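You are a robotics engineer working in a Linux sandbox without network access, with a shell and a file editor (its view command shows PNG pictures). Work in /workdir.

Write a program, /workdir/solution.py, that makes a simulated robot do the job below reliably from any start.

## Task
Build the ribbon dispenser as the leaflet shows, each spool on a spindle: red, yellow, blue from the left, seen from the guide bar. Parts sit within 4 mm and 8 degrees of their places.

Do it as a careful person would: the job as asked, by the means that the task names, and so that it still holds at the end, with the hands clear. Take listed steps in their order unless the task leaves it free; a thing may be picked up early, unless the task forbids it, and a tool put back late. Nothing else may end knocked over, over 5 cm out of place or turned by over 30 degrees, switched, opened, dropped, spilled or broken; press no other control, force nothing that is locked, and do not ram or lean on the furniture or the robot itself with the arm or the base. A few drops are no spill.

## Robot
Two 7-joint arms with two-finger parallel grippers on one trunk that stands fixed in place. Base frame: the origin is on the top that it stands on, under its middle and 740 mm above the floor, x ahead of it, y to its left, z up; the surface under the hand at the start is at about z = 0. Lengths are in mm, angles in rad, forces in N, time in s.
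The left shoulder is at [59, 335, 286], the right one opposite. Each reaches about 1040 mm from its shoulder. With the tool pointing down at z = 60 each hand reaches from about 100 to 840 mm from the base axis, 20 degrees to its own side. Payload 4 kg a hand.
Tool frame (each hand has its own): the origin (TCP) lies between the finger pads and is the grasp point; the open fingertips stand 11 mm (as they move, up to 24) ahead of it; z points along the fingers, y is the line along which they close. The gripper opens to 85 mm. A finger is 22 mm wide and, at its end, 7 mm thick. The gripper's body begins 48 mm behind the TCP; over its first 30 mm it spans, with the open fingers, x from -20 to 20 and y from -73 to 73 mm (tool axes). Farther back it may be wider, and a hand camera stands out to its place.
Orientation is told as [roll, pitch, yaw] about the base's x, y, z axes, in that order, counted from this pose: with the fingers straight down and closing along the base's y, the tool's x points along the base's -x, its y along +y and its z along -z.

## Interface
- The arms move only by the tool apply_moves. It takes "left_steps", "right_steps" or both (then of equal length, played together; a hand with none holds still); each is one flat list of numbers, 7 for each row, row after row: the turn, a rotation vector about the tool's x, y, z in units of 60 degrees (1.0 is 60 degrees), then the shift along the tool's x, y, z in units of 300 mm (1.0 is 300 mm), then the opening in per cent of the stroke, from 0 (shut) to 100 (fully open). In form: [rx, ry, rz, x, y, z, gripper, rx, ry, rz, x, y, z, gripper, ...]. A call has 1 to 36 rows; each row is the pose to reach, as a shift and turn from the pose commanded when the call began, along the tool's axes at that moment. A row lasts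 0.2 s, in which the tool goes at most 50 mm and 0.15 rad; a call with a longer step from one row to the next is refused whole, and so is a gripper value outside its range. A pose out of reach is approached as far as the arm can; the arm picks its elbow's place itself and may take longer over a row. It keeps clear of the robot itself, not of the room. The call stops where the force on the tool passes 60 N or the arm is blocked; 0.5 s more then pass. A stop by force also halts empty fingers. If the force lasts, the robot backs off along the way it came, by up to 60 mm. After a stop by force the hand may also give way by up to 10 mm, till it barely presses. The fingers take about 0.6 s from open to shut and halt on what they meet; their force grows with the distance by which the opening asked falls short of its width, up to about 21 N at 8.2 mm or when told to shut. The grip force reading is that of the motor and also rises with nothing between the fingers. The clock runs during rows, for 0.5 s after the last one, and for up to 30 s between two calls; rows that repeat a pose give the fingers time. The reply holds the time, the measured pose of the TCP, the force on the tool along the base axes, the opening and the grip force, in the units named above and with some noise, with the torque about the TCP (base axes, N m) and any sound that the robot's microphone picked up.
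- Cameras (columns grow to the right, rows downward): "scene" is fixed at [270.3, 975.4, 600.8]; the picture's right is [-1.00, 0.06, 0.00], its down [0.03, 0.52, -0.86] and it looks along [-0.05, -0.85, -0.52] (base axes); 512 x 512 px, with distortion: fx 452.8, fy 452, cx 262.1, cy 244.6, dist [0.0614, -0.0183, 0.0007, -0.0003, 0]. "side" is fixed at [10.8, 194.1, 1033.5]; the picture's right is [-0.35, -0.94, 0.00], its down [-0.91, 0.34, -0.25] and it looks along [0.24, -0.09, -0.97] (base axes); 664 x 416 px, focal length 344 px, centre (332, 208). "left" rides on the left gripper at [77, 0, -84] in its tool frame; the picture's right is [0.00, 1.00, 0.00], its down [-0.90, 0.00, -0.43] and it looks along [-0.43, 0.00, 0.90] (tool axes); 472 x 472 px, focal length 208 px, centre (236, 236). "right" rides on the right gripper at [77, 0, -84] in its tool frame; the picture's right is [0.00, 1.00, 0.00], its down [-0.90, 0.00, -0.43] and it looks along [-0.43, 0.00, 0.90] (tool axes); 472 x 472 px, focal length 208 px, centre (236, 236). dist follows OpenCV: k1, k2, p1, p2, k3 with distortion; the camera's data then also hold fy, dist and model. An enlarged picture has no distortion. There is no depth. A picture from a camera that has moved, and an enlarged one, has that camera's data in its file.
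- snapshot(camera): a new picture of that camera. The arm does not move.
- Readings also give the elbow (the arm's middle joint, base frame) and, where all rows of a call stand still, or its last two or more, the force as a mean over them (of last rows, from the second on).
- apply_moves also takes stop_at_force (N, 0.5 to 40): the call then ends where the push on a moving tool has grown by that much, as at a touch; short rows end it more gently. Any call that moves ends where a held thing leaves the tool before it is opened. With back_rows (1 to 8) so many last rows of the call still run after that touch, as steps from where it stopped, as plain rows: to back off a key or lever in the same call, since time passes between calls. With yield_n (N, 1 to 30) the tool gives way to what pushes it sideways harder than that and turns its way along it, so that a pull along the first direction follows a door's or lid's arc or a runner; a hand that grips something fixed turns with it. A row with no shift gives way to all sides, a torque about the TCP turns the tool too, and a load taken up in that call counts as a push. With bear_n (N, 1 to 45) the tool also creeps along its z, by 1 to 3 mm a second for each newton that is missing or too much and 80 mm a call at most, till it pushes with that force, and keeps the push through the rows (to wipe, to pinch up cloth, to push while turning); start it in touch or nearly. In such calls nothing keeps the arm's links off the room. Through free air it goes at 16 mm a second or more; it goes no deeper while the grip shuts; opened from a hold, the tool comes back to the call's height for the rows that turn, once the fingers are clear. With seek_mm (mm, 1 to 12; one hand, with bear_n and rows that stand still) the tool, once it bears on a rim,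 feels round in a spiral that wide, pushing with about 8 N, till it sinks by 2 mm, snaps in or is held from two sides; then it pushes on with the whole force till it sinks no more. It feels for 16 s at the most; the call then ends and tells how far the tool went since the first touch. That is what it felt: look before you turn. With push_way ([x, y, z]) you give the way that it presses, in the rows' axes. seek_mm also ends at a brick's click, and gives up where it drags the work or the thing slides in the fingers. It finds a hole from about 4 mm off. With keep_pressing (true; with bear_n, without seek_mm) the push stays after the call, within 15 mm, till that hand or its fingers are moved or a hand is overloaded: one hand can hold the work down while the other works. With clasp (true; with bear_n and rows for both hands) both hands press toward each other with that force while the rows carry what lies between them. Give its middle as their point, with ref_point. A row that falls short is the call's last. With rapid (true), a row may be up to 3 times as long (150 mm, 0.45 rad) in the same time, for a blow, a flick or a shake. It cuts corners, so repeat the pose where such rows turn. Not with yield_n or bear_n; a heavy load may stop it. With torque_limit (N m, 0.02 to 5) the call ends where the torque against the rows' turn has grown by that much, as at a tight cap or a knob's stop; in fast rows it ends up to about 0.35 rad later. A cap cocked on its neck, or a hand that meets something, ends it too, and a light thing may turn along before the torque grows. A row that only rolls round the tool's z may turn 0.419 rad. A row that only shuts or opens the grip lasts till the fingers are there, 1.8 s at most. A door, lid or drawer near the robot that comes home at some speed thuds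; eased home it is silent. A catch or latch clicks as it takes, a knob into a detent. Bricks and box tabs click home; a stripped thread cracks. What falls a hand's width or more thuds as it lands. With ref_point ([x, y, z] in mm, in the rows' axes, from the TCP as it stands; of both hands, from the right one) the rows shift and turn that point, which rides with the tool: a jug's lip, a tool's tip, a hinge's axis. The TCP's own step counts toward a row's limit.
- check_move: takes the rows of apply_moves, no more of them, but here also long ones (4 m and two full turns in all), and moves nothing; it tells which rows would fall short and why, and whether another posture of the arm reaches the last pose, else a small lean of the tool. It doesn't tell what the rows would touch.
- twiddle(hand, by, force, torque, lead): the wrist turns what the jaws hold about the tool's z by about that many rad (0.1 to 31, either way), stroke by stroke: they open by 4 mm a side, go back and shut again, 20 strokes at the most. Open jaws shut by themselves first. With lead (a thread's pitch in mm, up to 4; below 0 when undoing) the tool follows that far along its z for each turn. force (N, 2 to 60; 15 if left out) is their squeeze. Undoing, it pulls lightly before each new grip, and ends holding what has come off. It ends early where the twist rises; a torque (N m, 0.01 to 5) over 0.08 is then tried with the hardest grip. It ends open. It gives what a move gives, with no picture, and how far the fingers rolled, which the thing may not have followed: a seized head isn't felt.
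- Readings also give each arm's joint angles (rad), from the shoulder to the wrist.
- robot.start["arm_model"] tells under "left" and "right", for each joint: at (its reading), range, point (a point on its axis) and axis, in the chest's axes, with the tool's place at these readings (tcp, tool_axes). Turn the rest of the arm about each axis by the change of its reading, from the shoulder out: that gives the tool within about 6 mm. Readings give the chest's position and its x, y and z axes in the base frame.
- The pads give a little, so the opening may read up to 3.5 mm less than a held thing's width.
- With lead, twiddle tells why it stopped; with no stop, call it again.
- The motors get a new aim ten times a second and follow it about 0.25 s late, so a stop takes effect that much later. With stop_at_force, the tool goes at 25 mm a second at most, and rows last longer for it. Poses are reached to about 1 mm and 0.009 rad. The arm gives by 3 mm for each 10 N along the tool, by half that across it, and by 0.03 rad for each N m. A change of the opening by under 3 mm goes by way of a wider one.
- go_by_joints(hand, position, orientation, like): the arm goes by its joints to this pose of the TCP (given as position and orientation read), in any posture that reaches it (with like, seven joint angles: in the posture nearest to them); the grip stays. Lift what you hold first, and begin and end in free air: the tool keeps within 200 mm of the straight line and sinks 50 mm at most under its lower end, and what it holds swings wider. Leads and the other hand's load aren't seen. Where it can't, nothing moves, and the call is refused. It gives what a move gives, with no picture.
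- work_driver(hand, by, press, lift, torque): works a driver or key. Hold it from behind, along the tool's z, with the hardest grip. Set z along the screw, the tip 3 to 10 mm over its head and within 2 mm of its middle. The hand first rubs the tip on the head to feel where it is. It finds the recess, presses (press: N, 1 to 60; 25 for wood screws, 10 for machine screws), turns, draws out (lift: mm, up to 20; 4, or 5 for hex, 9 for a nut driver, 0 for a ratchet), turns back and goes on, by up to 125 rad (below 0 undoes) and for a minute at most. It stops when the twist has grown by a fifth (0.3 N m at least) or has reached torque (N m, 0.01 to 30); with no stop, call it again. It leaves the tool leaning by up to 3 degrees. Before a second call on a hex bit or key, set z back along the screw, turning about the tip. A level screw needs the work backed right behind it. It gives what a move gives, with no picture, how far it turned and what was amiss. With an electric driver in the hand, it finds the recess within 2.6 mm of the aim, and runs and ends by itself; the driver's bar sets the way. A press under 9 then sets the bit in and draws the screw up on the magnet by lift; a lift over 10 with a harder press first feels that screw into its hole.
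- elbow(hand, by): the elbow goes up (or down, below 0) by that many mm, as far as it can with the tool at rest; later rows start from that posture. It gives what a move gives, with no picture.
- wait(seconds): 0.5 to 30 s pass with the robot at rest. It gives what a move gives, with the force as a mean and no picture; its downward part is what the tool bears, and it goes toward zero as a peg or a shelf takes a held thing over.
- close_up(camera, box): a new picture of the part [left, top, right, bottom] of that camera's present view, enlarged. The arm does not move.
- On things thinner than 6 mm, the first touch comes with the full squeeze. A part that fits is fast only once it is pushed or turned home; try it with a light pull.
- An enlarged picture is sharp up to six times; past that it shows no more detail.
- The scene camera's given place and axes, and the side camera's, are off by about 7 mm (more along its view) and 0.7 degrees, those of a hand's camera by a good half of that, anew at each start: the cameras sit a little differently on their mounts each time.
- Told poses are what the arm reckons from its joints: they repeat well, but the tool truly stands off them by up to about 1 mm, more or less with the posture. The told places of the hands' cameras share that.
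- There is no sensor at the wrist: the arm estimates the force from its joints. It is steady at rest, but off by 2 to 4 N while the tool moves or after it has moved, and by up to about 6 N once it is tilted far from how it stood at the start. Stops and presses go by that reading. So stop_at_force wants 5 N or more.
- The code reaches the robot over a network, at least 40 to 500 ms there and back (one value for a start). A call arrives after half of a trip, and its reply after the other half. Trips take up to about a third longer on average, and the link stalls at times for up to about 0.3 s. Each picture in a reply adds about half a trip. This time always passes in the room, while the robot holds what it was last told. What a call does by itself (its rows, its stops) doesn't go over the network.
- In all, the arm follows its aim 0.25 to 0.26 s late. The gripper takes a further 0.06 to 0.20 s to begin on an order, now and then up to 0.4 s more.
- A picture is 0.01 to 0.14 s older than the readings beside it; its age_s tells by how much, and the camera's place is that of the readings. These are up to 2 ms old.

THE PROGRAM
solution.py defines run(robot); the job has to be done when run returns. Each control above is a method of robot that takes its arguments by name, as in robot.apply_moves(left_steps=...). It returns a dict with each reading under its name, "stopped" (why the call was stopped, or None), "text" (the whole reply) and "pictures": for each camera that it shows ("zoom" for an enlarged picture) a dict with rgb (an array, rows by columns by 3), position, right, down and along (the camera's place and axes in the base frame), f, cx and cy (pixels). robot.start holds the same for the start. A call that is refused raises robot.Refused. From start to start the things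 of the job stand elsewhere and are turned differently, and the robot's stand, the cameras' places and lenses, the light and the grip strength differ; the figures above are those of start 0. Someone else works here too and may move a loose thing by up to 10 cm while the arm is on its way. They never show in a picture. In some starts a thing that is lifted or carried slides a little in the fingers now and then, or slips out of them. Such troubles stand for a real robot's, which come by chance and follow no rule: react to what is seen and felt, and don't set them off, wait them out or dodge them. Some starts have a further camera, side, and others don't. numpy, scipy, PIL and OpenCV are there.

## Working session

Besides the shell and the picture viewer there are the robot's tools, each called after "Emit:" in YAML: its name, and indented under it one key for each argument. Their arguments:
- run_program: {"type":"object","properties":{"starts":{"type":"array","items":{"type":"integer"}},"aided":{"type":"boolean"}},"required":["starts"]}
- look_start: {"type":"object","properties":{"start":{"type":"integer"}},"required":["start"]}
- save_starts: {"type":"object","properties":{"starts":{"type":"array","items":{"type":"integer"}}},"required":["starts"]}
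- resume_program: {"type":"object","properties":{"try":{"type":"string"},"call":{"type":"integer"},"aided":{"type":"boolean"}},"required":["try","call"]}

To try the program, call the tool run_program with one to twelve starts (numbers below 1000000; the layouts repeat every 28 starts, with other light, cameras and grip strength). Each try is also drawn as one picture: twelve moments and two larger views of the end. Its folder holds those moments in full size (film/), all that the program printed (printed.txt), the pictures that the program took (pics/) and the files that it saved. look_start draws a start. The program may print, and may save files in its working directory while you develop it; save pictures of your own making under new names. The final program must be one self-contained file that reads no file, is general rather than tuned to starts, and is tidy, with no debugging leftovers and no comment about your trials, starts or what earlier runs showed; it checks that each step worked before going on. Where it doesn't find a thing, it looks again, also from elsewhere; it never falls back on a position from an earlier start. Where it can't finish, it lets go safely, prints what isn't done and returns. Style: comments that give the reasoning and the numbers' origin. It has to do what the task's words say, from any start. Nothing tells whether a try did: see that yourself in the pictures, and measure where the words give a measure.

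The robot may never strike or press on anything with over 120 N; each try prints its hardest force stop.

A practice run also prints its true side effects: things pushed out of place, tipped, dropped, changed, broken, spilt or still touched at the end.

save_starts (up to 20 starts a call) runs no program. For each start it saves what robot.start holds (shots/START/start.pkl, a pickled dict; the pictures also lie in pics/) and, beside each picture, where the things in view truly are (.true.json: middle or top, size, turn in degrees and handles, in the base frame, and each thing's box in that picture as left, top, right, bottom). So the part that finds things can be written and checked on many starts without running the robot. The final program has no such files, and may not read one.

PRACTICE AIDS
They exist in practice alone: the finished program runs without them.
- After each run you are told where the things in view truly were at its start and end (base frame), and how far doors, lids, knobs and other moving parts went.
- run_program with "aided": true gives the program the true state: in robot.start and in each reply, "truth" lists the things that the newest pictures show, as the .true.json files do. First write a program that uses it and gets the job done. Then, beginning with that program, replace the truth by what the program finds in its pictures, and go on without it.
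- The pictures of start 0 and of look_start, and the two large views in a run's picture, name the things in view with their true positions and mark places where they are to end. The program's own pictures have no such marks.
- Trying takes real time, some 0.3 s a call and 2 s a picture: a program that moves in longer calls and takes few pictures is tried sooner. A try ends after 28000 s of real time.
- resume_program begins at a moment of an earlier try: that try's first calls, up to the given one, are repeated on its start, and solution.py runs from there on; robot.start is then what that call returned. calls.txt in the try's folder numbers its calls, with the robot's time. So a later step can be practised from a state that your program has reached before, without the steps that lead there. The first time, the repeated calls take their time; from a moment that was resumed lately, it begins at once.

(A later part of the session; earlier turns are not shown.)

```bash
cd /workdir && ls -la . src dev runs && cat src/10_geom.py src/20_shapes.py
```

```text
.:
total 72
drwxr-xr-x  8 agent agent  4096 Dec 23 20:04 .
drwxr-xr-x 22 root  root   4096 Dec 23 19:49 ..
drwxr-xr-x  2 agent agent  4096 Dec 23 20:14 dev
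drwxr-xr-x  2 agent agent  4096 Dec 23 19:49 pics
drwxr-xr-x 19 agent agent  4096 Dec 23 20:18 runs
drwxr-xr-x 42 agent agent  4096 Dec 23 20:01 shots
-rw-r--r--  1 agent agent 37663 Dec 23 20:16 solution.py
drwxr-xr-x  2 agent agent  4096 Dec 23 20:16 src
drwxr-xr-x  3 agent agent  4096 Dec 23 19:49 start0

dev:
total 40
drwxr-xr-x 2 agent agent 4096 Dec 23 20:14 .
drwxr-xr-x 8 agent agent 4096 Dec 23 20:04 ..
-rw-r--r-- 1 agent agent  338 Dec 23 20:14 build.py
-rw-r--r-- 1 agent agent 2179 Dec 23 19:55 lib.py
-rw-r--r-- 1 agent agent 6525 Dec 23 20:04 measure.py
-rw-r--r-- 1 agent agent  994 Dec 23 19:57 mont.py
-rw-r--r-- 1 agent agent  693 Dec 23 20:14 recorder.py
-rw-r--r-- 1 agent agent 2450 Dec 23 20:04 shape0.py
-rw-r--r-- 1 agent agent  258 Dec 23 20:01 truth.py

runs:
total 76
drwxr-xr-x 19 agent agent 4096 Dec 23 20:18 .
drwxr-xr-x  8 agent agent 4096 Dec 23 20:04 ..
drwxr-xr-x  4 agent agent 4096 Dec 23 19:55 003_start0
drwxr-xr-x  4 agent agent 4096 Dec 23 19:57 004_start0
drwxr-xr-x  4 agent agent 4096 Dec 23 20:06 006_start7
drwxr-xr-x  4 agent agent 4096 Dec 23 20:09 007_start7
drwxr-xr-x  4 agent agent 4096 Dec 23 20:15 008_start7
drwxr-xr-x  4 agent agent 4096 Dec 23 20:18 009_start200
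drwxr-xr-x  4 agent agent 4096 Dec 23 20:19 009_start201
drwxr-xr-x  4 agent agent 4096 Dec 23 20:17 009_start202
drwxr-xr-x  4 agent agent 4096 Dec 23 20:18 009_start203
drwxr-xr-x  4 agent agent 4096 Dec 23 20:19 009_start204
drwxr-xr-x  4 agent agent 4096 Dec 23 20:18 009_start205
drwxr-xr-x  4 agent agent 4096 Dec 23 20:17 009_start206
drwxr-xr-x  4 agent agent 4096 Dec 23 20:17 009_start207
drwxr-xr-x  4 agent agent 4096 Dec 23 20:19 009_start208
drwxr-xr-x  4 agent agent 4096 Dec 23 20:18 009_start209
drwxr-xr-x  4 agent agent 4096 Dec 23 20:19 009_start210
drwxr-xr-x  4 agent agent 4096 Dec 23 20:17 009_start211

src:
total 52
drwxr-xr-x 2 agent agent  4096 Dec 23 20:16 .
drwxr-xr-x 8 agent agent  4096 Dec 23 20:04 ..
-rw-r--r-- 1 agent agent  2091 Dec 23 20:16 10_geom.py
-rw-r--r-- 1 agent agent 11608 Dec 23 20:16 20_shapes.py
-rw-r--r-- 1 agent agent 11208 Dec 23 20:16 30_view.py
-rw-r--r-- 1 agent agent  6459 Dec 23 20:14 40_arm.py
-rw-r--r-- 1 agent agent  5111 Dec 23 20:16 50_hand.py
import collections
import functools
import itertools

import cv2
import numpy as np
from scipy.ndimage import gaussian_filter1d, maximum_filter1d
from scipy.optimize import least_squares
from scipy.sparse.csgraph import dijkstra
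from scipy.spatial import ConvexHull, cKDTree
from scipy.spatial.transform import Rotation

# ----------------------------------------------------------------------------------------------
# Rigid poses: 4 x 4 matrices, lengths in mm.
# ----------------------------------------------------------------------------------------------

DEG = np.pi / 180
UP = np.array([0.0, 0.0, 1.0])


def frame(rotation=None, origin=(0, 0, 0)):
    pose = np.eye(4)
    if rotation is not None:
        pose[:3, :3] = rotation
    pose[:3, 3] = origin
    return pose


def shift(x=0.0, y=0.0, z=0.0):
    return frame(None, (x, y, z))


def turn(x=0.0, y=0.0, z=0.0):
    """The pose that turns by this rotation vector."""
    return frame(cv2.Rodrigues(np.array([x, y, z], float))[0])


def inverse(pose):
    return frame(pose[:3, :3].T, -pose[:3, :3].T @ pose[:3, 3])


def apply(pose, points):
    return np.asarray(points, float) @ pose[:3, :3].T + pose[:3, 3]


def rotation_vector(rotation):
    return Rotation.from_matrix(rotation[:3, :3]).as_rotvec()


def nudged(pose, twist):
    """The pose shifted by twist[:3] and turned about its own origin by twist[3:], in outer axes."""
    return frame(turn(*twist[3:])[:3, :3] @ pose[:3, :3], pose[:3, 3] + twist[:3])


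def twist_between(start, end):
    """The twist with which nudged() takes start to end."""
    return np.r_[end[:3, 3] - start[:3, 3], rotation_vector(end[:3, :3] @ start[:3, :3].T)]


def apart(a, b):
    """Distance (mm) and angle (rad) between two poses."""
    twist = twist_between(a, b)
    return np.linalg.norm(twist[:3]), np.linalg.norm(twist[3:])


def unit(vector):
    return vector / np.maximum(np.linalg.norm(vector, axis=-1, keepdims=True), 1e-9)


def heading(pose):
    return np.arctan2(pose[1, 0], pose[0, 0])


def on_table(x, y, yaw, z=0.0):
    return shift(x, y, z) @ turn(z=yaw)


# ----------------------------------------------------------------------------------------------
# The things. Sizes were measured on enlarged pictures of the parts. Every part's x axis runs
# along the dispenser, y from the guide bar to the back and z up, so that in the finished
# dispenser all parts have the axes of the base.
# ----------------------------------------------------------------------------------------------

SLOT_X = (-72.0, -24.0, 24.0, 72.0)     # slots are 14.5 x 84.5 for cheeks of 14 x 84
SLOT_FLOOR, BASE_TOP = 10.0, 22.0
BAY_X = {"red": -48.0, "yellow": 0.0, "blue": 48.0}     # left to right, seen from the bar (-y)
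AXLE_Y, AXLE_Z = 12.0, 68.0             # a spindle lying on the floors of the cheeks' pockets
BAR_Y, BAR_Z = -31.0, 52.0              # the bar's middle, on the floors of the front notches
SPOOL_SEATS, SPOOL_SEAT_Z = (-88.0, 0.0, 88.0), 38.0
SPINDLE_SEATS, SPINDLE_SEAT_Z = (-45.0, 0.0, 45.0), 20.0


def box_corners(low, high):
    return np.array(list(itertools.product(*zip(low, high))), float)


class Shape:
    """Convex solids (what hides and collides) and edges (what shows in a picture)."""

    def __init__(self, colour=None):
        self.colour = colour
        self.pieces, self.solids, self.corners = [], [], np.zeros((0, 3))
        self.lines, self.rings, self.drums = [], [], []

    def solid(self, corners):
        corners = np.array(corners, float)
        self.pieces.append(corners)
        self.solids.append(np.unique(ConvexHull(corners).equations.round(5), axis=0))
        self.corners = np.vstack([self.corners, corners])

    def path(self, points, closed=True):
        points = np.array(points, float)
        self.lines += list(zip(points, np.roll(points, -1, 0)))[:None if closed else -1]

    def block(self, low, high):
        self.solid(box_corners(low, high))

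    def box(self, low, high):
        self.block(low, high)
        pairs = itertools.combinations(box_corners(low, high), 2)
        self.lines += [(a, b) for a, b in pairs if (a != b).sum() == 1]

    def slab(self, x0, x1, profile):
        self.solid([(x, y, z) for x in (x0, x1) for y, z in profile])

    def drum(self, radius, x0, x1, outline=True):
        angle = np.arange(20) * np.pi / 10
        self.slab(x0, x1, radius * np.c_[np.cos(angle), np.sin(angle)])
        if outline:
            self.drums.append((radius, x0, x1))

    def middle(self):
        return (self.corners.min(0) + self.corners.max(0)) / 2

    def radius(self):
        return np.linalg.norm(self.corners - self.middle, axis=1).max()

    def filling(self):
        """Points spread evenly through the inside, its outer skin included."""
        low, high = self.corners.min(0) + 0.3, self.corners.max(0) - 0.3
        step = max(3.0, self.radius / 12)
        axes = [np.linspace(a, b, int((b - a) / step) + 2) for a, b in zip(low, high)]
        points = np.stack(np.meshgrid(*axes), -1).reshape(-1, 3)
        return points[self.distance(points) < 0]

    def distance(self, points):
        """Signed distance; beside a corner it comes out too small, which is the safe side."""
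        return np.min([(points @ s[:, :3].T + s[:, 3]).max(-1) for s in self.solids], axis=0)

    def hides(self, points, eye, inset=0.3):
        """Which of the points a solid hides from the eye. The inset spares the shape's own skin."""
        hidden = np.zeros(len(points), bool)
        for planes in self.solids:
            rate = (eye - points) @ planes[:, :3].T
            rate[np.abs(rate) < 1e-9] = 1e-9
            cross = -(points @ planes[:, :3].T + planes[:, 3] + inset) / rate
            hidden |= np.where(rate < 0, cross, 0).max(1) < np.where(rate > 0, cross, 1).min(1)
        return hidden

    def edge_points(self, eye, step):
        """Points and directions along the edges and, for this eye, the outlines of round parts."""
        lines = list(self.lines)
        for radius, x0, x1 in self.drums:
            toward = np.arctan2(eye[2], eye[1])
            half = np.arccos(min(1.0, radius / (np.hypot(eye[1], eye[2]) + 1e-9)))
            for angle in (toward - half, toward + half):
                y, z = radius * np.cos(angle), radius * np.sin(angle)
                lines.append((np.array([x0, y, z]), np.array([x1, y, z])))
        starts, ends = np.array(lines).transpose(1, 0, 2)
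        counts = np.maximum(1, np.linalg.norm(ends - starts, axis=1) / step).astype(int)
        which = np.repeat(np.arange(len(lines)), counts)
        share = np.concatenate([np.arange(1, n + 1) / (n + 1) for n in counts])
        points = [starts[which] + (ends - starts)[which] * share[:, None]]
        along = [unit(ends - starts)[which]]
        for radius, x in self.rings:
            angle = np.linspace(0, 2 * np.pi, max(8, int(2 * np.pi * radius / step)), endpoint=False)
            points.append(np.c_[0 * angle + x, radius * np.cos(angle), radius * np.sin(angle)])
            along.append(np.c_[0 * angle, -np.sin(angle), np.cos(angle)])
        return np.vstack(points), np.vstack(along)


def base_shape():
    shape = Shape("walnut")
    for z, side in itertools.product((0, BASE_TOP), (-1, 1)):   # the rounded corners are left out
        shape.path([(-89, side * 56, z), (89, side * 56, z)], False)
        shape.path([(side * 96, -49, z), (side * 96, 49, z)], False)
    for x, z in itertools.product(SLOT_X, (SLOT_FLOOR, BASE_TOP)):
        shape.path([(x + a * 7.25, b * 42.25, z) for a, b in ((-1, -1), (1, -1), (1, 1), (-1, 1))])
    shape.block((-96, -56, 0), (96, 56, SLOT_FLOOR))
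    shape.block((-96, -56, 0), (96, -42.25, BASE_TOP))
    shape.block((-96, 42.25, 0), (96, 56, BASE_TOP))
    for x0, x1 in zip(np.r_[-96, np.add(SLOT_X, 7.25)], np.r_[np.add(SLOT_X, -7.25), 96]):
        shape.block((x0, -56, 0), (x1, 56, BASE_TOP))
    return shape


def cheek_shape():
    """Origin under the middle of the foot. A 3.2 mm rib parts the two spindle pockets."""
    shape = Shape("white")
    back = [(42, 0), (42, 60), (32, 74)]
    pocket = [(21.4, 74), (18.4, 68), (18.4, 52), (5.6, 52), (5.6, 68), (2.6, 74)]
    slope = [(-8, 74), (-21, 46)]
    notch = [(-25.1, 46), (-26.6, 43.5), (-26.6, 32), (-35.4, 32), (-35.4, 43.5), (-36.9, 46)]
    front = [(-42, 46), (-42, 0)]
    for y, z in back + slope + notch + front:
        shape.path([(-7, y, z), (7, y, z)], False)
    for side in (-1, 1):
        shape.path([(side * 7, y, z) for y, z in back + pocket + slope + notch + front])
        shape.path([(side * 1.6, y, z) for y, z in pocket])
        for y, z in pocket:
            shape.path([(side * 1.6, y, z), (side * 7, y, z)], False)
    shape.block((-7, -42, 0), (7, 42, 32))
    shape.block((-7, -18, 0), (7, 42, 52))
    shape.block((-1.6, -8, 0), (1.6, 32, 74))
    shape.slab(-7, 7, [(-35.4, 0)] + notch[4:] + front)
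    shape.slab(-7, 7, [(-26.6, 0), (0, 0), (0, 46)] + notch[:2])
    shape.slab(-7, 7, [(-21, 0), (5.6, 0)] + pocket[4:] + slope)
    shape.slab(-7, 7, [(18.4, 0)] + back + pocket[:2])
    return shape


def spool_shape(colour):
    shape = Shape(colour)
    shape.drum(26.5, -12.5, 12.5)
    for side in (-1, 1):
        shape.drum(28, side * 12.5, side * 15)
        shape.rings += [(28, side * 12.5), (26.5, side * 12.5)]
        shape.rings += [(radius, side * 15) for radius in (28, 23, 11, 6.75)]
    return shape


def spindle_shape():
    shape = Shape("steel")
    shape.drum(6, -20, 20)
    shape.drum(4.5, -21.5, 21.5, outline=False)
    shape.rings += [(6, -20), (6, 20), (4.5, -21.5), (4.5, 21.5)]
    return shape


def bar_shape():
    shape = Shape("brass")
    shape.box((-80.4, -3.8, -9.9), (80.4, 3.8, 9.9))
    shape.box((-87, -8.8, -9.9), (-80.4, 8.8, 9.9))
    shape.box((80.4, -8.8, -9.9), (87, 8.8, 9.9))
    return shape


def rest_shape(half_size, seats, rail_y, top):
    """A board with two 5 mm rails across it for each seat; x is along the seated part's axis."""
    shape = Shape("beech")
    x, y, z = half_size
    shape.box((-x, -y, 0), (x, y, z))
    for seat, side in itertools.product(seats, (-1, 1)):
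        shape.box((-x, seat + side * rail_y - 2.5, z), (x, seat + side * rail_y + 2.5, top))
    return shape


def leaflet_shape():
    """The leaning board, facing -y, with the wedge that its prop fills."""
    shape = Shape("white")
    shape.path([(-210, -96, 4), (210, -96, 4), (210, 69, 265), (-210, 69, 265)])
    shape.slab(-210, 210, [(-96, 0), (-96, 4), (69, 265), (72, 263), (97, 0)])
    return shape


BASE, CHEEK, SPINDLE, BAR = base_shape(), cheek_shape(), spindle_shape(), bar_shape()
SPOOLS = {colour: spool_shape(colour) for colour in BAY_X}
SPOOL_REST = rest_shape((35, 120, 10), SPOOL_SEATS, 20.5, 15)
SPINDLE_REST = rest_shape((13, 65, 14), SPINDLE_SEATS, 9.5, 19)
LEAFLET = leaflet_shape()


class Thing:
    def __init__(self, name, shape, pose):
        self.name, self.shape, self.pose = name, shape, pose

    @property
    def middle(self):
        return apply(self.pose, self.shape.middle)

    def distance(self, points):
        return self.shape.distance(apply(inverse(self.pose), points))

    def hides(self, points, eye, inset=0.3):
        back = inverse(self.pose)
        return self.shape.hides(apply(back, points), apply(back, eye), inset)


# ----------------------------------------------------------------------------------------------
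# The hand, in its tool frame, measured on pictures taken by the other hand.
# ----------------------------------------------------------------------------------------------

STROKE = 85.0
PAD_HALF_WIDTH = 11.0


def tip_ahead(width):
    """How far the fingertips stand ahead of the TCP: they swing on 57 mm links."""
    return 11.0 + np.sqrt(57.0 ** 2 - (width / 2 - 5.0) ** 2) - np.sqrt(57.0 ** 2 - 37.5 ** 2)


@functools.lru_cache(maxsize=None)
def hand_shape(width):
    """The fingers at this opening and the palm. The camera and the wrist are balls of the arm."""
    shape = Shape()
    gap, tip = width / 2, tip_ahead(width)
    elbow = 68.5 + 5.5 * np.sin(width / STROKE * 2.2)       # the outer link's upper joint
    for side in (-1, 1):
        def link(half, profile):
            shape.slab(-half, half, [(side * y, z) for y, z in profile])
        link(PAD_HALF_WIDTH, itertools.product((gap, gap + 7), (tip, tip - 38)))
        link(8, [(gap + 7, tip - 6), (gap + 12, tip - 6), (gap + 14, tip - 11),
                 (gap + 14, tip - 40), (gap + 7, tip - 40)])
        link(15, [(gap + 1, tip - 38), (gap + 14, tip - 37), (gap + 28, tip - 41),
                  (gap + 36, tip - 46), (gap + 30, tip - 57), (gap + 1, tip - 50)])
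        link(15, [(gap + 36, tip - 46), (gap + 22, tip - 54), (elbow - 14, -88),
                  (elbow, -80), (elbow, -66)])
        link(19.5, [(gap + 1, tip - 52), (gap + 14, tip - 52), (19, -88), (6, -82)])
    shape.slab(-19.5, 19.5, [(-18, -48), (18, -48), (40, -72), (40, -100), (-40, -100), (-40, -72)])
    return shape


@functools.lru_cache(maxsize=None)
def hand_points(width):
    """Points on the hand: close together on the fingers' ends, sparse farther back."""
    gap, tip = width / 2, tip_ahead(width)
    points = [hand_shape(width).corners, hand_shape(width).filling]
    for side in (-1, 1):
        for half, y0, y1, lowest in ((PAD_HALF_WIDTH, 0, 7, 0), (8, 7, 14, 9)):
            grid = np.meshgrid(np.linspace(-half, half, 6), side * (gap + np.linspace(y0, y1, 3)),
                               tip - np.linspace(lowest, 38, 10))
            points.append(np.stack(grid, -1).reshape(-1, 3))
    return np.vstack(points)
```

```bash
cd /workdir && cat src/30_view.py src/40_arm.py src/50_hand.py dev/build.py dev/truth.py dev/mont.py
```

```text
# ----------------------------------------------------------------------------------------------
# Pictures, and fitting a shape's edges to them.
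# ----------------------------------------------------------------------------------------------


class View:
    """A picture with its camera. `blockers` are the robot's own parts that may stand in it."""

    def __init__(self, picture, camera=None, blockers=(), balls=np.zeros((0, 4))):
        self.rgb = np.ascontiguousarray(picture["rgb"])
        self.size = np.array(self.rgb.shape[1::-1])
        self.f = float(picture["f"])
        self.centre = np.array([picture["cx"], picture["cy"]], float) - 0.5
        if "dist" in picture:
            lens = np.array([[self.f, 0, self.centre[0]], [0, picture["fy"], self.centre[1]], [0, 0, 1]])
            plain = np.array([[self.f, 0, self.centre[0]], [0, self.f, self.centre[1]], [0, 0, 1]])
            self.rgb = cv2.undistort(self.rgb, lens, np.array(picture["dist"], float), None, plain)
        axes = np.transpose([picture["right"], picture["down"], picture["along"]])
        self.told = frame(Rotation.from_matrix(axes).as_matrix(), picture["position"])
        self.camera = self.told if camera is None else camera
        self.blockers, self.balls = list(blockers), balls

    @property
    def eye(self):
        return self.camera[:3, 3]

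    def depth(self, points):
        return (points - self.eye) @ self.camera[:3, 2]

    def scale(self, point):
        """Pixels for a mm at this point."""
        return self.f / max(self.depth(point), 30.0)

    def project(self, points):
        local = (points - self.eye) @ self.camera[:3, :3]
        return local[..., :2] / np.maximum(local[..., 2:], 1e-3) * self.f + self.centre

    def contains(self, pixels, margin=3):
        return ((pixels >= margin) & (pixels <= self.size - 1 - margin)).all(-1)

    def blocked(self):
        """Mask of the pixels that the robot itself covers, with 2 mm to spare round the fingers."""
        mask = np.zeros(self.rgb.shape[:2], np.uint8)
        for thing in self.blockers:
            for corners in thing.shape.pieces:
                corners = apply(thing.pose, corners)
                corners = corners[self.depth(corners) > 5]
                if len(corners) > 2:
                    pixels = np.clip(self.project(corners), -2e4, 2e4).round().astype(np.int32)
                    cv2.fillConvexPoly(mask, cv2.convexHull(pixels), 1)
        spare = 2 * int(self.f / 120 * 1.5) + 1
        mask = cv2.dilate(mask, np.ones((spare, spare), np.uint8))
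        for ball in self.balls:
            away = np.linalg.norm(ball[:3] - self.eye)
            if self.depth(ball[:3]) > ball[3]:
                axis = (ball[:3] - self.eye) / away
                u = unit(np.cross(axis, self.camera[:3, 0] + 0.1))
                angle = np.arange(12)[:, None] * np.pi / 6
                rim = ball[:3] + 1.12 * ball[3] * (np.cos(angle) * u + np.sin(angle) * np.cross(axis, u))
                cv2.fillConvexPoly(mask, np.clip(self.project(rim), -2e4, 2e4).astype(np.int32), 1)
        return mask > 0

    def open_at(self, points):
        """Pixels of the points, and which of them are in the picture and clear of the robot."""
        pixels = self.project(points)
        seen = self.contains(pixels)
        column, row = np.moveaxis(pixels[seen].round().astype(int), -1, 0)
        seen[seen] = ~self.blocked[row, column]
        return pixels, seen

    def smooth(self):
        """A root evens out the contrast between dark wood and bright plastic."""
        return cv2.GaussianBlur(np.sqrt(self.rgb.astype(np.float32) + 12) * 20, (0, 0), 0.8)

    def grain(self):
        """The slope that the picture's grain alone gives."""
        return float(np.median(np.linalg.norm(np.diff(self.smooth[::4], axis=1), axis=2)))


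def lookup(image, pixels):
    """The image's values at fractional pixels of any array shape."""
    flat = pixels.reshape(-1, 2).astype(np.float32)
    padded = np.resize(flat, (len(flat) // 1024 + 1, 1024, 2))
    values = cv2.remap(image, padded, None, cv2.INTER_LINEAR, borderMode=cv2.BORDER_REPLICATE)
    return values.reshape(-1, *image.shape[2:])[:len(flat)].reshape(pixels.shape[:-1] + image.shape[2:])


class Traces:
    """A shape's visible edge points in one view, with the picture's slope across each of them."""

    STEP = 0.5      # pixels between the samples across an edge

    def __init__(self, view, shape, pose, others, reach, spacing=4.0):
        middle = apply(pose, shape.middle)
        scale = view.scale(middle)
        eye = apply(inverse(pose), view.eye)
        local, along = shape.edge_points(eye, max(spacing / scale, shape.radius / 60))
        points = apply(pose, local)
        pixels, keep = view.open_at(points)
        tangent = view.project(apply(pose, local + 0.1 * along)) - pixels
        keep &= np.linalg.norm(tangent, axis=1) > 0.025 * scale     # not seen end-on
        keep[keep] = ~shape.hides(local[keep], eye)
        for other in others:
            if keep.any():
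                keep[keep] = ~other.hides(points[keep], view.eye)
        self.view, self.local, self.pixels = view, local[keep], pixels[keep]
        tangent = unit(tangent[keep])
        self.normal = tangent[:, ::-1] * (1, -1)
        self.offsets = np.arange(-np.ceil(reach) - 1, np.ceil(reach) + 1.1, self.STEP)
        across = self.pixels[:, None] + self.offsets[:, None] * self.normal[:, None]
        profile = sum(lookup(view.smooth, across + k * tangent[:, None]) for k in (-1.5, 0, 1.5)) / 3
        self.slope = np.linalg.norm(profile[:, 2:] - profile[:, :-2], axis=2)
        self.offsets = self.offsets[1:-1]
        self.faint = 0.7 + 1.3 * view.grain
        # Two edges within 3 pixels blur into one line that lies on neither.
        self.lone = np.ones(len(self.local), bool)
        a, b = cKDTree(self.pixels).query_pairs(spacing, output_type="ndarray").T
        gap = np.abs(((self.pixels[a] - self.pixels[b]) * self.normal[a]).sum(1))
        crowded = (gap > 0.6) & (gap < 3)
        self.lone[a[crowded]] = self.lone[b[crowded]] = False

    def rates(self, pose):
        """Pixels across the edge for each unit of the six parts of a twist of the pose."""
        view, points = self.view, apply(pose, self.local)
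        ray = (view.project(points) - view.centre) / view.f
        pull = np.c_[self.normal, -(self.normal * ray).sum(1)] * (view.f / view.depth(points))[:, None]
        pull = pull @ view.camera[:3, :3].T
        return np.c_[pull, np.cross(points - pose[:3, 3], pull)]

    def moved(self, pose):
        """How far across its edge each point lies at another pose, in pixels."""
        return ((self.view.project(apply(pose, self.local)) - self.pixels) * self.normal).sum(1)

    def peaks(self):
        """Where the slope peaks, to a fraction of a pixel, and how clearly (0 to 1)."""
        left, mid, right = self.slope[:, :-2], self.slope[:, 1:-1], self.slope[:, 2:]
        is_peak = (mid >= left) & (mid > right) & (mid > self.faint)
        # A sharpened picture has faint echoes beside each strong edge.
        is_peak &= mid > 0.3 * maximum_filter1d(mid, 13, axis=1)
        place = self.offsets[1:-1] + self.STEP / 2 * (left - right) / np.minimum(left - 2 * mid + right, -1e-6)
        return place, is_peak * np.minimum(mid / (4 * self.faint), 1.0)

    def misses(self, pose, tolerance):
        """For each point the way to the likeliest edge in the picture, and that edge's weight."""
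        place, clarity = self.peaks
        miss = place - self.moved(pose)[:, None]
        weight = clarity * np.maximum(1 - (miss / tolerance) ** 2, 0) ** 2
        rows, best = np.arange(len(miss)), weight.argmax(1)
        return miss[rows, best], weight[rows, best]


Fit = collections.namedtuple("Fit", "pose support count spread")


def best_nudge(traces, pose, freedom, steps=9):
    """Try a grid over the twists (rows of `freedom`); the one that lays most points on edges wins."""
    grid = np.array(list(itertools.product(np.linspace(-1, 1, steps), repeat=len(freedom))))
    twists, score = grid @ freedom, -0.02 * (grid ** 2).sum(1)
    count = sum(len(trace.local) for trace in traces)
    for trace in traces:
        rates = trace.rates(pose)
        blur = np.abs(rates @ freedom.T).mean() / (steps - 1) / trace.STEP
        _, clarity = trace.peaks
        near = gaussian_filter1d(clarity, 1.5 + blur, axis=1) * (1.5 + blur) * 2.5
        index = ((twists @ rates.T - trace.offsets[1]) / trace.STEP).round().astype(int)
        index = np.clip(index, 0, near.shape[1] - 1)
        score += np.minimum(near, 1)[np.arange(len(rates)), index].sum(1) / count
    return nudged(pose, twists[score.argmax()])


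def fit_edges(shape, pose, views, doubt, others=(), search=None):
    """Fit the pose to the pictures' edges.

    doubt: how far the pose may be off, as the standard deviations of the six parts of a twist, or
    as six twists in rows. search: up to four twists over which a grid is tried first.
    The fit's support is the share of the visible edge points that lie on an edge in the pictures,
    its spread the standard deviations that remain.
    """
    doubt = np.diag(doubt) if np.ndim(doubt) == 1 else doubt
    stiffness = np.linalg.inv(doubt.T @ doubt)
    start = pose

    def traces_at(reach_mm, least_pixels, spacing=4.0):
        middle = apply(pose, shape.middle)
        found = [Traces(view, shape, pose, others, reach_mm * view.scale(middle) + least_pixels, spacing)
                 for view in views if view.depth(middle) > 40]
        return [trace for trace in found if len(trace.local) > 3]

    if search is not None:
        for share in (1.0, 0.35):
            freedom = np.array(search) * share
            reach = np.linalg.norm(freedom[:, :3].sum(0)) + shape.radius * np.linalg.norm(freedom[:, 3:])
            traces = traces_at(reach, 3, 6.0)
            if traces:
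                pose = best_nudge(traces, pose, freedom, 11 if len(freedom) < 4 else 7)
    for tolerance_mm, least_pixels in ((1.2, 2.5), (0.5, 2.0), (0.1, 1.5)):
        traces = traces_at(tolerance_mm, least_pixels + 1)
        if not traces:
            return Fit(start, 0.0, 0, np.full(6, np.inf))
        for _ in range(4):
            # A line's points share their errors, so each counts as if it were off by a pixel.
            normal, pull = stiffness.copy(), stiffness @ twist_between(pose, start)
            for trace in traces:
                tolerance = tolerance_mm * trace.view.scale(pose[:3, 3]) + least_pixels
                miss, weight = trace.misses(pose, tolerance)
                weight = weight * np.where(trace.lone, 1.0, 0.15)
                rates = trace.rates(pose)
                normal += rates.T @ (rates * weight[:, None])
                pull += rates.T @ (weight * miss)
            pose = nudged(pose, np.linalg.solve(normal, pull))
    on_edge = np.concatenate([trace.misses(pose, 2.0)[1] > 0.15 for trace in traces])
    return Fit(pose, on_edge.mean(), len(on_edge), np.sqrt(np.diag(np.linalg.inv(normal))))


# ----------------------------------------------------------------------------------------------
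# Arms: kinematics from robot.start["arm_model"], and balls round the links for collisions.
# ----------------------------------------------------------------------------------------------

TOOL_DOWN = frame(np.diag([-1.0, 1.0, -1.0]))       # the orientation that reads [0, 0, 0]
SWIVELS = np.array([0, 15, -15, 30, -30, 50, -50]) * DEG    # of the elbow, from straight up


def balls_along(start, end, radius):
    count = int(np.linalg.norm(np.subtract(end, start)) / radius) + 2
    return np.c_[np.linspace(start, end, count), np.full(count, radius)]


# The mast between the arms: foot, bracket and the pole that leans back.
MAST = np.vstack([balls_along((0, 0, 10), (0, 0, 60), 44), balls_along((-100, 0, 98), (46, 0, 98), 28),
                  balls_along((-17, 0, 95), (-190, 0, 1000), 23)])
# In the tool frame: the hand camera, the box opposite it, the wrist's own sensor, the knuckles.
HAND_BALLS = np.vstack([[(84, 0, -95, 22), (58, 0, -108, 12), (-43, 0, -90, 22), (-43, 0, -106, 22)],
                        balls_along((66, -30, -150), (66, 30, -150), 23),
                        balls_along((0, -54, -74), (0, 54, -74), 22),
                        balls_along((0, -34, -36), (0, 34, -36), 20),
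                        balls_along((0, 0, -120), (0, 0, -270), 41)])


def about(axis, angles):
    """Rotation matrices about one axis, or one axis for each angle."""
    return Rotation.from_rotvec(np.asarray(angles)[:, None] * axis).as_matrix()


def zyz_angles(rotations):
    """Angles about z, y, z; of the two solutions, the one with the smaller first angle."""
    first = np.arctan2(rotations[:, 1, 2], rotations[:, 0, 2])
    second = np.arccos(np.clip(rotations[:, 2, 2], -1, 1))
    third = np.arctan2(rotations[:, 2, 1], -rotations[:, 2, 0])
    flip = np.abs(first) > np.pi / 2
    return wrapped(first + flip * np.pi), np.where(flip, -second, second), wrapped(third + flip * np.pi)


def wrapped(angle):
    return (angle + np.pi) % (2 * np.pi) - np.pi


class Arm:
    """With all joints at zero the arm stands upright, its joints about z, y, z, y, z, y, z."""

    def __init__(self, model, chest):
        undo, self.points, self.axes = chest, [], []
        for axis, point, angle in zip(model["axis"], model["point"], model["at"]):
            axis, point = unit(np.array(axis, float)), np.array(point, float)
            self.points.append(apply(undo, point))
            self.axes.append(undo[:3, :3] @ axis)
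            undo = undo @ shift(*point) @ turn(*(-angle * axis)) @ shift(*-point)
        tool_axes = Rotation.from_matrix(np.array(model["tool_axes"]).T).as_matrix()
        self.home = undo @ frame(tool_axes, model["tcp"])
        self.low, self.high = np.array(model["range"]).T
        self.signs = np.sign([axis[2 - k % 2] for k, axis in enumerate(self.axes)])
        x, y = self.points[0][:2]
        self.shoulder, elbow, wrist = (np.array([x, y, self.points[k][2]]) for k in (1, 3, 5))
        self.upper, self.fore = elbow[2] - self.shoulder[2], wrist[2] - elbow[2]
        self.hand = self.home[2, 3] - wrist[2]
        side = np.array([0, 20.0, 0])
        groups = [(1, balls_along((x, y, 30), self.shoulder - 60 * UP, 47)),
                  (1, balls_along(self.shoulder - side, self.shoulder + side, 50)),
                  (3, balls_along(self.shoulder + 70 * UP, elbow - 70 * UP, 50)),
                  (4, balls_along(elbow - side, elbow + side, 51)),
                  (5, balls_along(elbow + 70 * UP, wrist - 55 * UP, 44)),
                  (6, balls_along(wrist - 0.7 * side, wrist + 0.7 * side, 41)),
                  (7, np.c_[apply(self.home, HAND_BALLS[:, :3]), HAND_BALLS[:, 3]])]
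        self.link_of = np.concatenate([np.full(len(balls), link) for link, balls in groups])
        balls = np.vstack([balls for _, balls in groups])
        self.centres, self.radii = balls[:, :3], balls[:, 3]

    def links(self, postures):
        """For each posture, how the fixed foot and the seven links have moved from zero."""
        moved = [np.tile(np.eye(4), (len(postures), 1, 1))]
        for axis, point, angles in zip(self.axes, self.points, np.transpose(postures)):
            joint = moved[0].copy()
            joint[:, :3, :3] = about(axis, angles)
            joint[:, :3, 3] = point - joint[:, :3, :3] @ point
            moved.append(moved[-1] @ joint)
        return np.stack(moved, 1)

    def tools(self, postures):
        return self.links(postures)[:, 7] @ self.home

    def balls(self, postures):
        moved = self.links(postures)[:, self.link_of]
        return np.einsum("pbij,bj->pbi", moved[..., :3, :3], self.centres) + moved[..., :3, 3]

    def solve(self, poses, swivels):
        """Postures for the poses, and their least room to a joint's end (below 0: out of reach).

        The closed form takes the joint axes to meet. They miss by some mm, so the wrist's aim is
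        corrected by what the first answer falls short.
        """
        y_axis = np.array([0.0, 1.0, 0.0])
        aim = poses[:, :3, 3] - self.hand * poses[:, :3, 2] - self.shoulder
        for _ in range(2):
            span = np.linalg.norm(aim, axis=1)
            cosine = (span ** 2 - self.upper ** 2 - self.fore ** 2) / (2 * self.upper * self.fore)
            bend = np.arccos(np.clip(cosine, -1, 1))
            lift = np.arccos(aim[:, 2] / span) - np.arctan2(self.fore * np.sin(bend),
                                                            self.upper + self.fore * np.cos(bend))
            azimuth = np.arctan2(aim[:, 1], aim[:, 0])
            facing = about(UP, azimuth)
            upper = about(unit(aim), swivels) @ facing @ about(y_axis, lift)
            first, second, third = zyz_angles(facing.transpose(0, 2, 1) @ upper)
            rest = (upper @ about(y_axis, bend)).transpose(0, 2, 1) @ poses[:, :3, :3] @ self.home[:3, :3].T
            postures = np.c_[wrapped(azimuth + first), second, third, bend,
                             np.transpose(zyz_angles(rest))] * self.signs
            aim = aim + poses[:, :3, 3] - self.tools(postures)[:, :3, 3]
        room = np.minimum(postures - self.low, self.high - postures)
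        room[:, 3] = np.minimum(room[:, 3] * 3, bend - 0.3)     # a nearly straight arm tracks badly
        room[:, 6] -= 0.25      # near its end the robot spares this joint by swinging the elbow
        return postures, room.min(1)


# ----------------------------------------------------------------------------------------------
# One hand: its moves, its grip and its camera.
# ----------------------------------------------------------------------------------------------

ROW_SHIFT, ROW_TURN, MOST_ROWS = 45.0, 0.14, 36      # a little under what a row may take
SHARPEST_BOX = 472 / 6                                # an enlargement is sharp up to six times


class Trouble(Exception):
    """A step did not go as planned; the job looks round again and goes on from what it sees."""


class Hand:
    def __init__(self, robot, side):
        self.robot, self.side, self.other = robot, side, None
        start = robot.start
        chest = frame(np.transpose(start["chest axes"]), start["chest position"])
        self.arm = Arm(start["arm_model"][side], chest)
        self.read(start)
        self.aim, self.opening = self.pose, min(STROKE, self.width)
        self.mount = inverse(self.pose) @ View(start["pictures"][side]).told
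        self.calibrated = False

    def read(self, reply):
        side = self.side
        rotation = Rotation.from_euler("xyz", reply[side + "_orientation"]).as_matrix()
        self.pose = frame(rotation, reply[side + "_position"]) @ TOOL_DOWN
        self.posture = np.array(reply[side + "_joint angles"], float)
        self.width = float(reply[side + "_width"])
        self.force = np.array(reply.get(side + "_mean force", reply[side + "_contact_force"]), float)

    def rows_to(self, poses, opening):
        """The flat list that apply_moves takes: steps from the present aim, along the tool's axes."""
        back, rows = inverse(self.aim), []
        for pose in poses:
            step = back @ pose
            rows += [*rotation_vector(step) / (60 * DEG), *step[:3, 3] / 300, 100 * opening / STROKE]
        return [float(number) for number in rows]

    def follow(self, poses, opening=None, **options):
        """Play one row for each pose. Returns why it was stopped, or None."""
        self.opening = self.opening if opening is None else float(np.clip(opening, 0, STROKE))
        for first in range(0, len(poses), MOST_ROWS):
            part = poses[first:first + MOST_ROWS]
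            reply = self.robot.apply_moves(**{self.side + "_steps": self.rows_to(part, self.opening)},
                                           **options)
            self.read(reply)
            stopped = reply["stopped"]
            if not stopped and "out of reach" in reply["text"] and apart(self.pose, part[-1])[0] > 3:
                stopped = "out of reach"
            self.aim = self.pose if stopped else part[-1]
            if stopped:
                return stopped
        return None

    def line(self, goal, step=ROW_SHIFT, start=None):
        """Poses along the straight way from the aim to the goal."""
        start = self.aim if start is None else start
        twist = twist_between(start, goal)
        count = int(max(np.linalg.norm(twist[:3]) / step, np.linalg.norm(twist[3:]) / ROW_TURN)) + 1
        return [nudged(start, twist * (k + 1) / count) for k in range(count)]

    def move(self, goal, step=ROW_SHIFT, opening=None, rest=0, **options):
        return self.follow(self.line(goal, step) + [goal] * rest, opening, **options)

    def grip(self, opening):
        return self.follow([self.aim] * 2, opening)

    def swing(self, pose, posture):
        """Go by the joints. Returns why it was stopped or refused, or None."""
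        angles = Rotation.from_matrix((pose @ TOOL_DOWN)[:3, :3]).as_euler("xyz")
        try:
            reply = self.robot.go_by_joints(hand=self.side, position=pose[:3, 3].tolist(),
                                            orientation=angles.tolist(), like=posture.tolist())
        except self.robot.Refused as refusal:
            return f"refused: {refusal}"
        self.read(reply)
        self.aim = self.pose if reply["stopped"] else pose
        return reply["stopped"]

    def balls(self):
        return np.c_[self.arm.balls(self.posture[None])[0], self.arm.radii]

    def view_of(self, picture):
        fingers = Thing("fingers", hand_shape(round(min(self.width, STROKE))), self.pose)
        balls = np.vstack([self.balls()[self.arm.link_of < 7], self.other.balls(), MAST])
        return View(picture, self.pose @ self.mount, [fingers], balls)

    def look(self, points=None):
        """A picture: the whole view, or enlarged to what shows these points."""
        if points is None:
            return self.view_of(self.robot.snapshot(camera=self.side)["pictures"][self.side])
        whole = View(self.robot.start["pictures"][self.side], self.pose @ self.mount)
        pixels = np.clip(whole.project(np.array(points)), 0, whole.size)
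        low, high = pixels.min(0), pixels.max(0)
        half = np.clip((high - low).max() + 12, SHARPEST_BOX, whole.size.min()) / 2
        middle = np.clip((low + high) / 2, half, whole.size - half)
        box = [round(float(value)) for value in (*(middle - half), *(middle + half))]
        return self.view_of(self.robot.close_up(camera=self.side, box=box)["pictures"]["zoom"])

import glob,sys
src=''.join(open(f).read() for f in sorted(glob.glob('/workdir/src/*.py')))
if len(sys.argv)>1:
    src+='\n'+open('/workdir/dev/recorder.py').read()
    if sys.argv[1]!='-': src+='\n'+open(sys.argv[1]).read()
    src+='\n_run=run\ndef run(robot):\n    _recorded(_run,robot)\n'
open('/workdir/solution.py','w').write(src)
import pickle, json, glob
import numpy as np
def truth(i):
    th={}
    for f in glob.glob(f'/workdir/shots/{i}/pics/*.true.json'):
        for t in json.load(open(f))['things']:
            th[(t['name'],tuple(t['centre']))]=t
    return list(th.values())
import sys,cv2,numpy as np,glob,os
def mont(files,out='/tmp/v.png',cols=3,size=520,rot=True,gain=1.0):
    ims=[]
    for f in files:
        im=cv2.imread(f) if isinstance(f,str) else f
        if rot: im=im[::-1,::-1]
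        k=size/im.shape[1]
        im=cv2.resize(im,None,fx=k,fy=k,interpolation=cv2.INTER_CUBIC if k>1 else cv2.INTER_AREA)
        im=np.clip(im*gain,0,255).astype(np.uint8)
        if isinstance(f,str): cv2.putText(im,os.path.basename(f)[:-4],(4,16),0,0.5,(0,255,255),1)
        ims.append(im)
    H=max(i.shape[0] for i in ims)
    ims=[np.pad(i,((0,H-i.shape[0]),(0,size-i.shape[1]),(0,0))) for i in ims]
    while len(ims)%cols: ims.append(np.zeros_like(ims[0]))
    cv2.imwrite(out,np.vstack([np.hstack(ims[k:k+cols]) for k in range(0,len(ims),cols)]))
if __name__=='__main__':
    run,cols,size=sys.argv[1],int(sys.argv[2]),int(sys.argv[3])
    fs=[sorted(glob.glob(f'runs/{run}*/pics/{int(n):03d}_*.png'))[0] for n in sys.argv[4:]]
    mont(fs,cols=cols,size=size)
```

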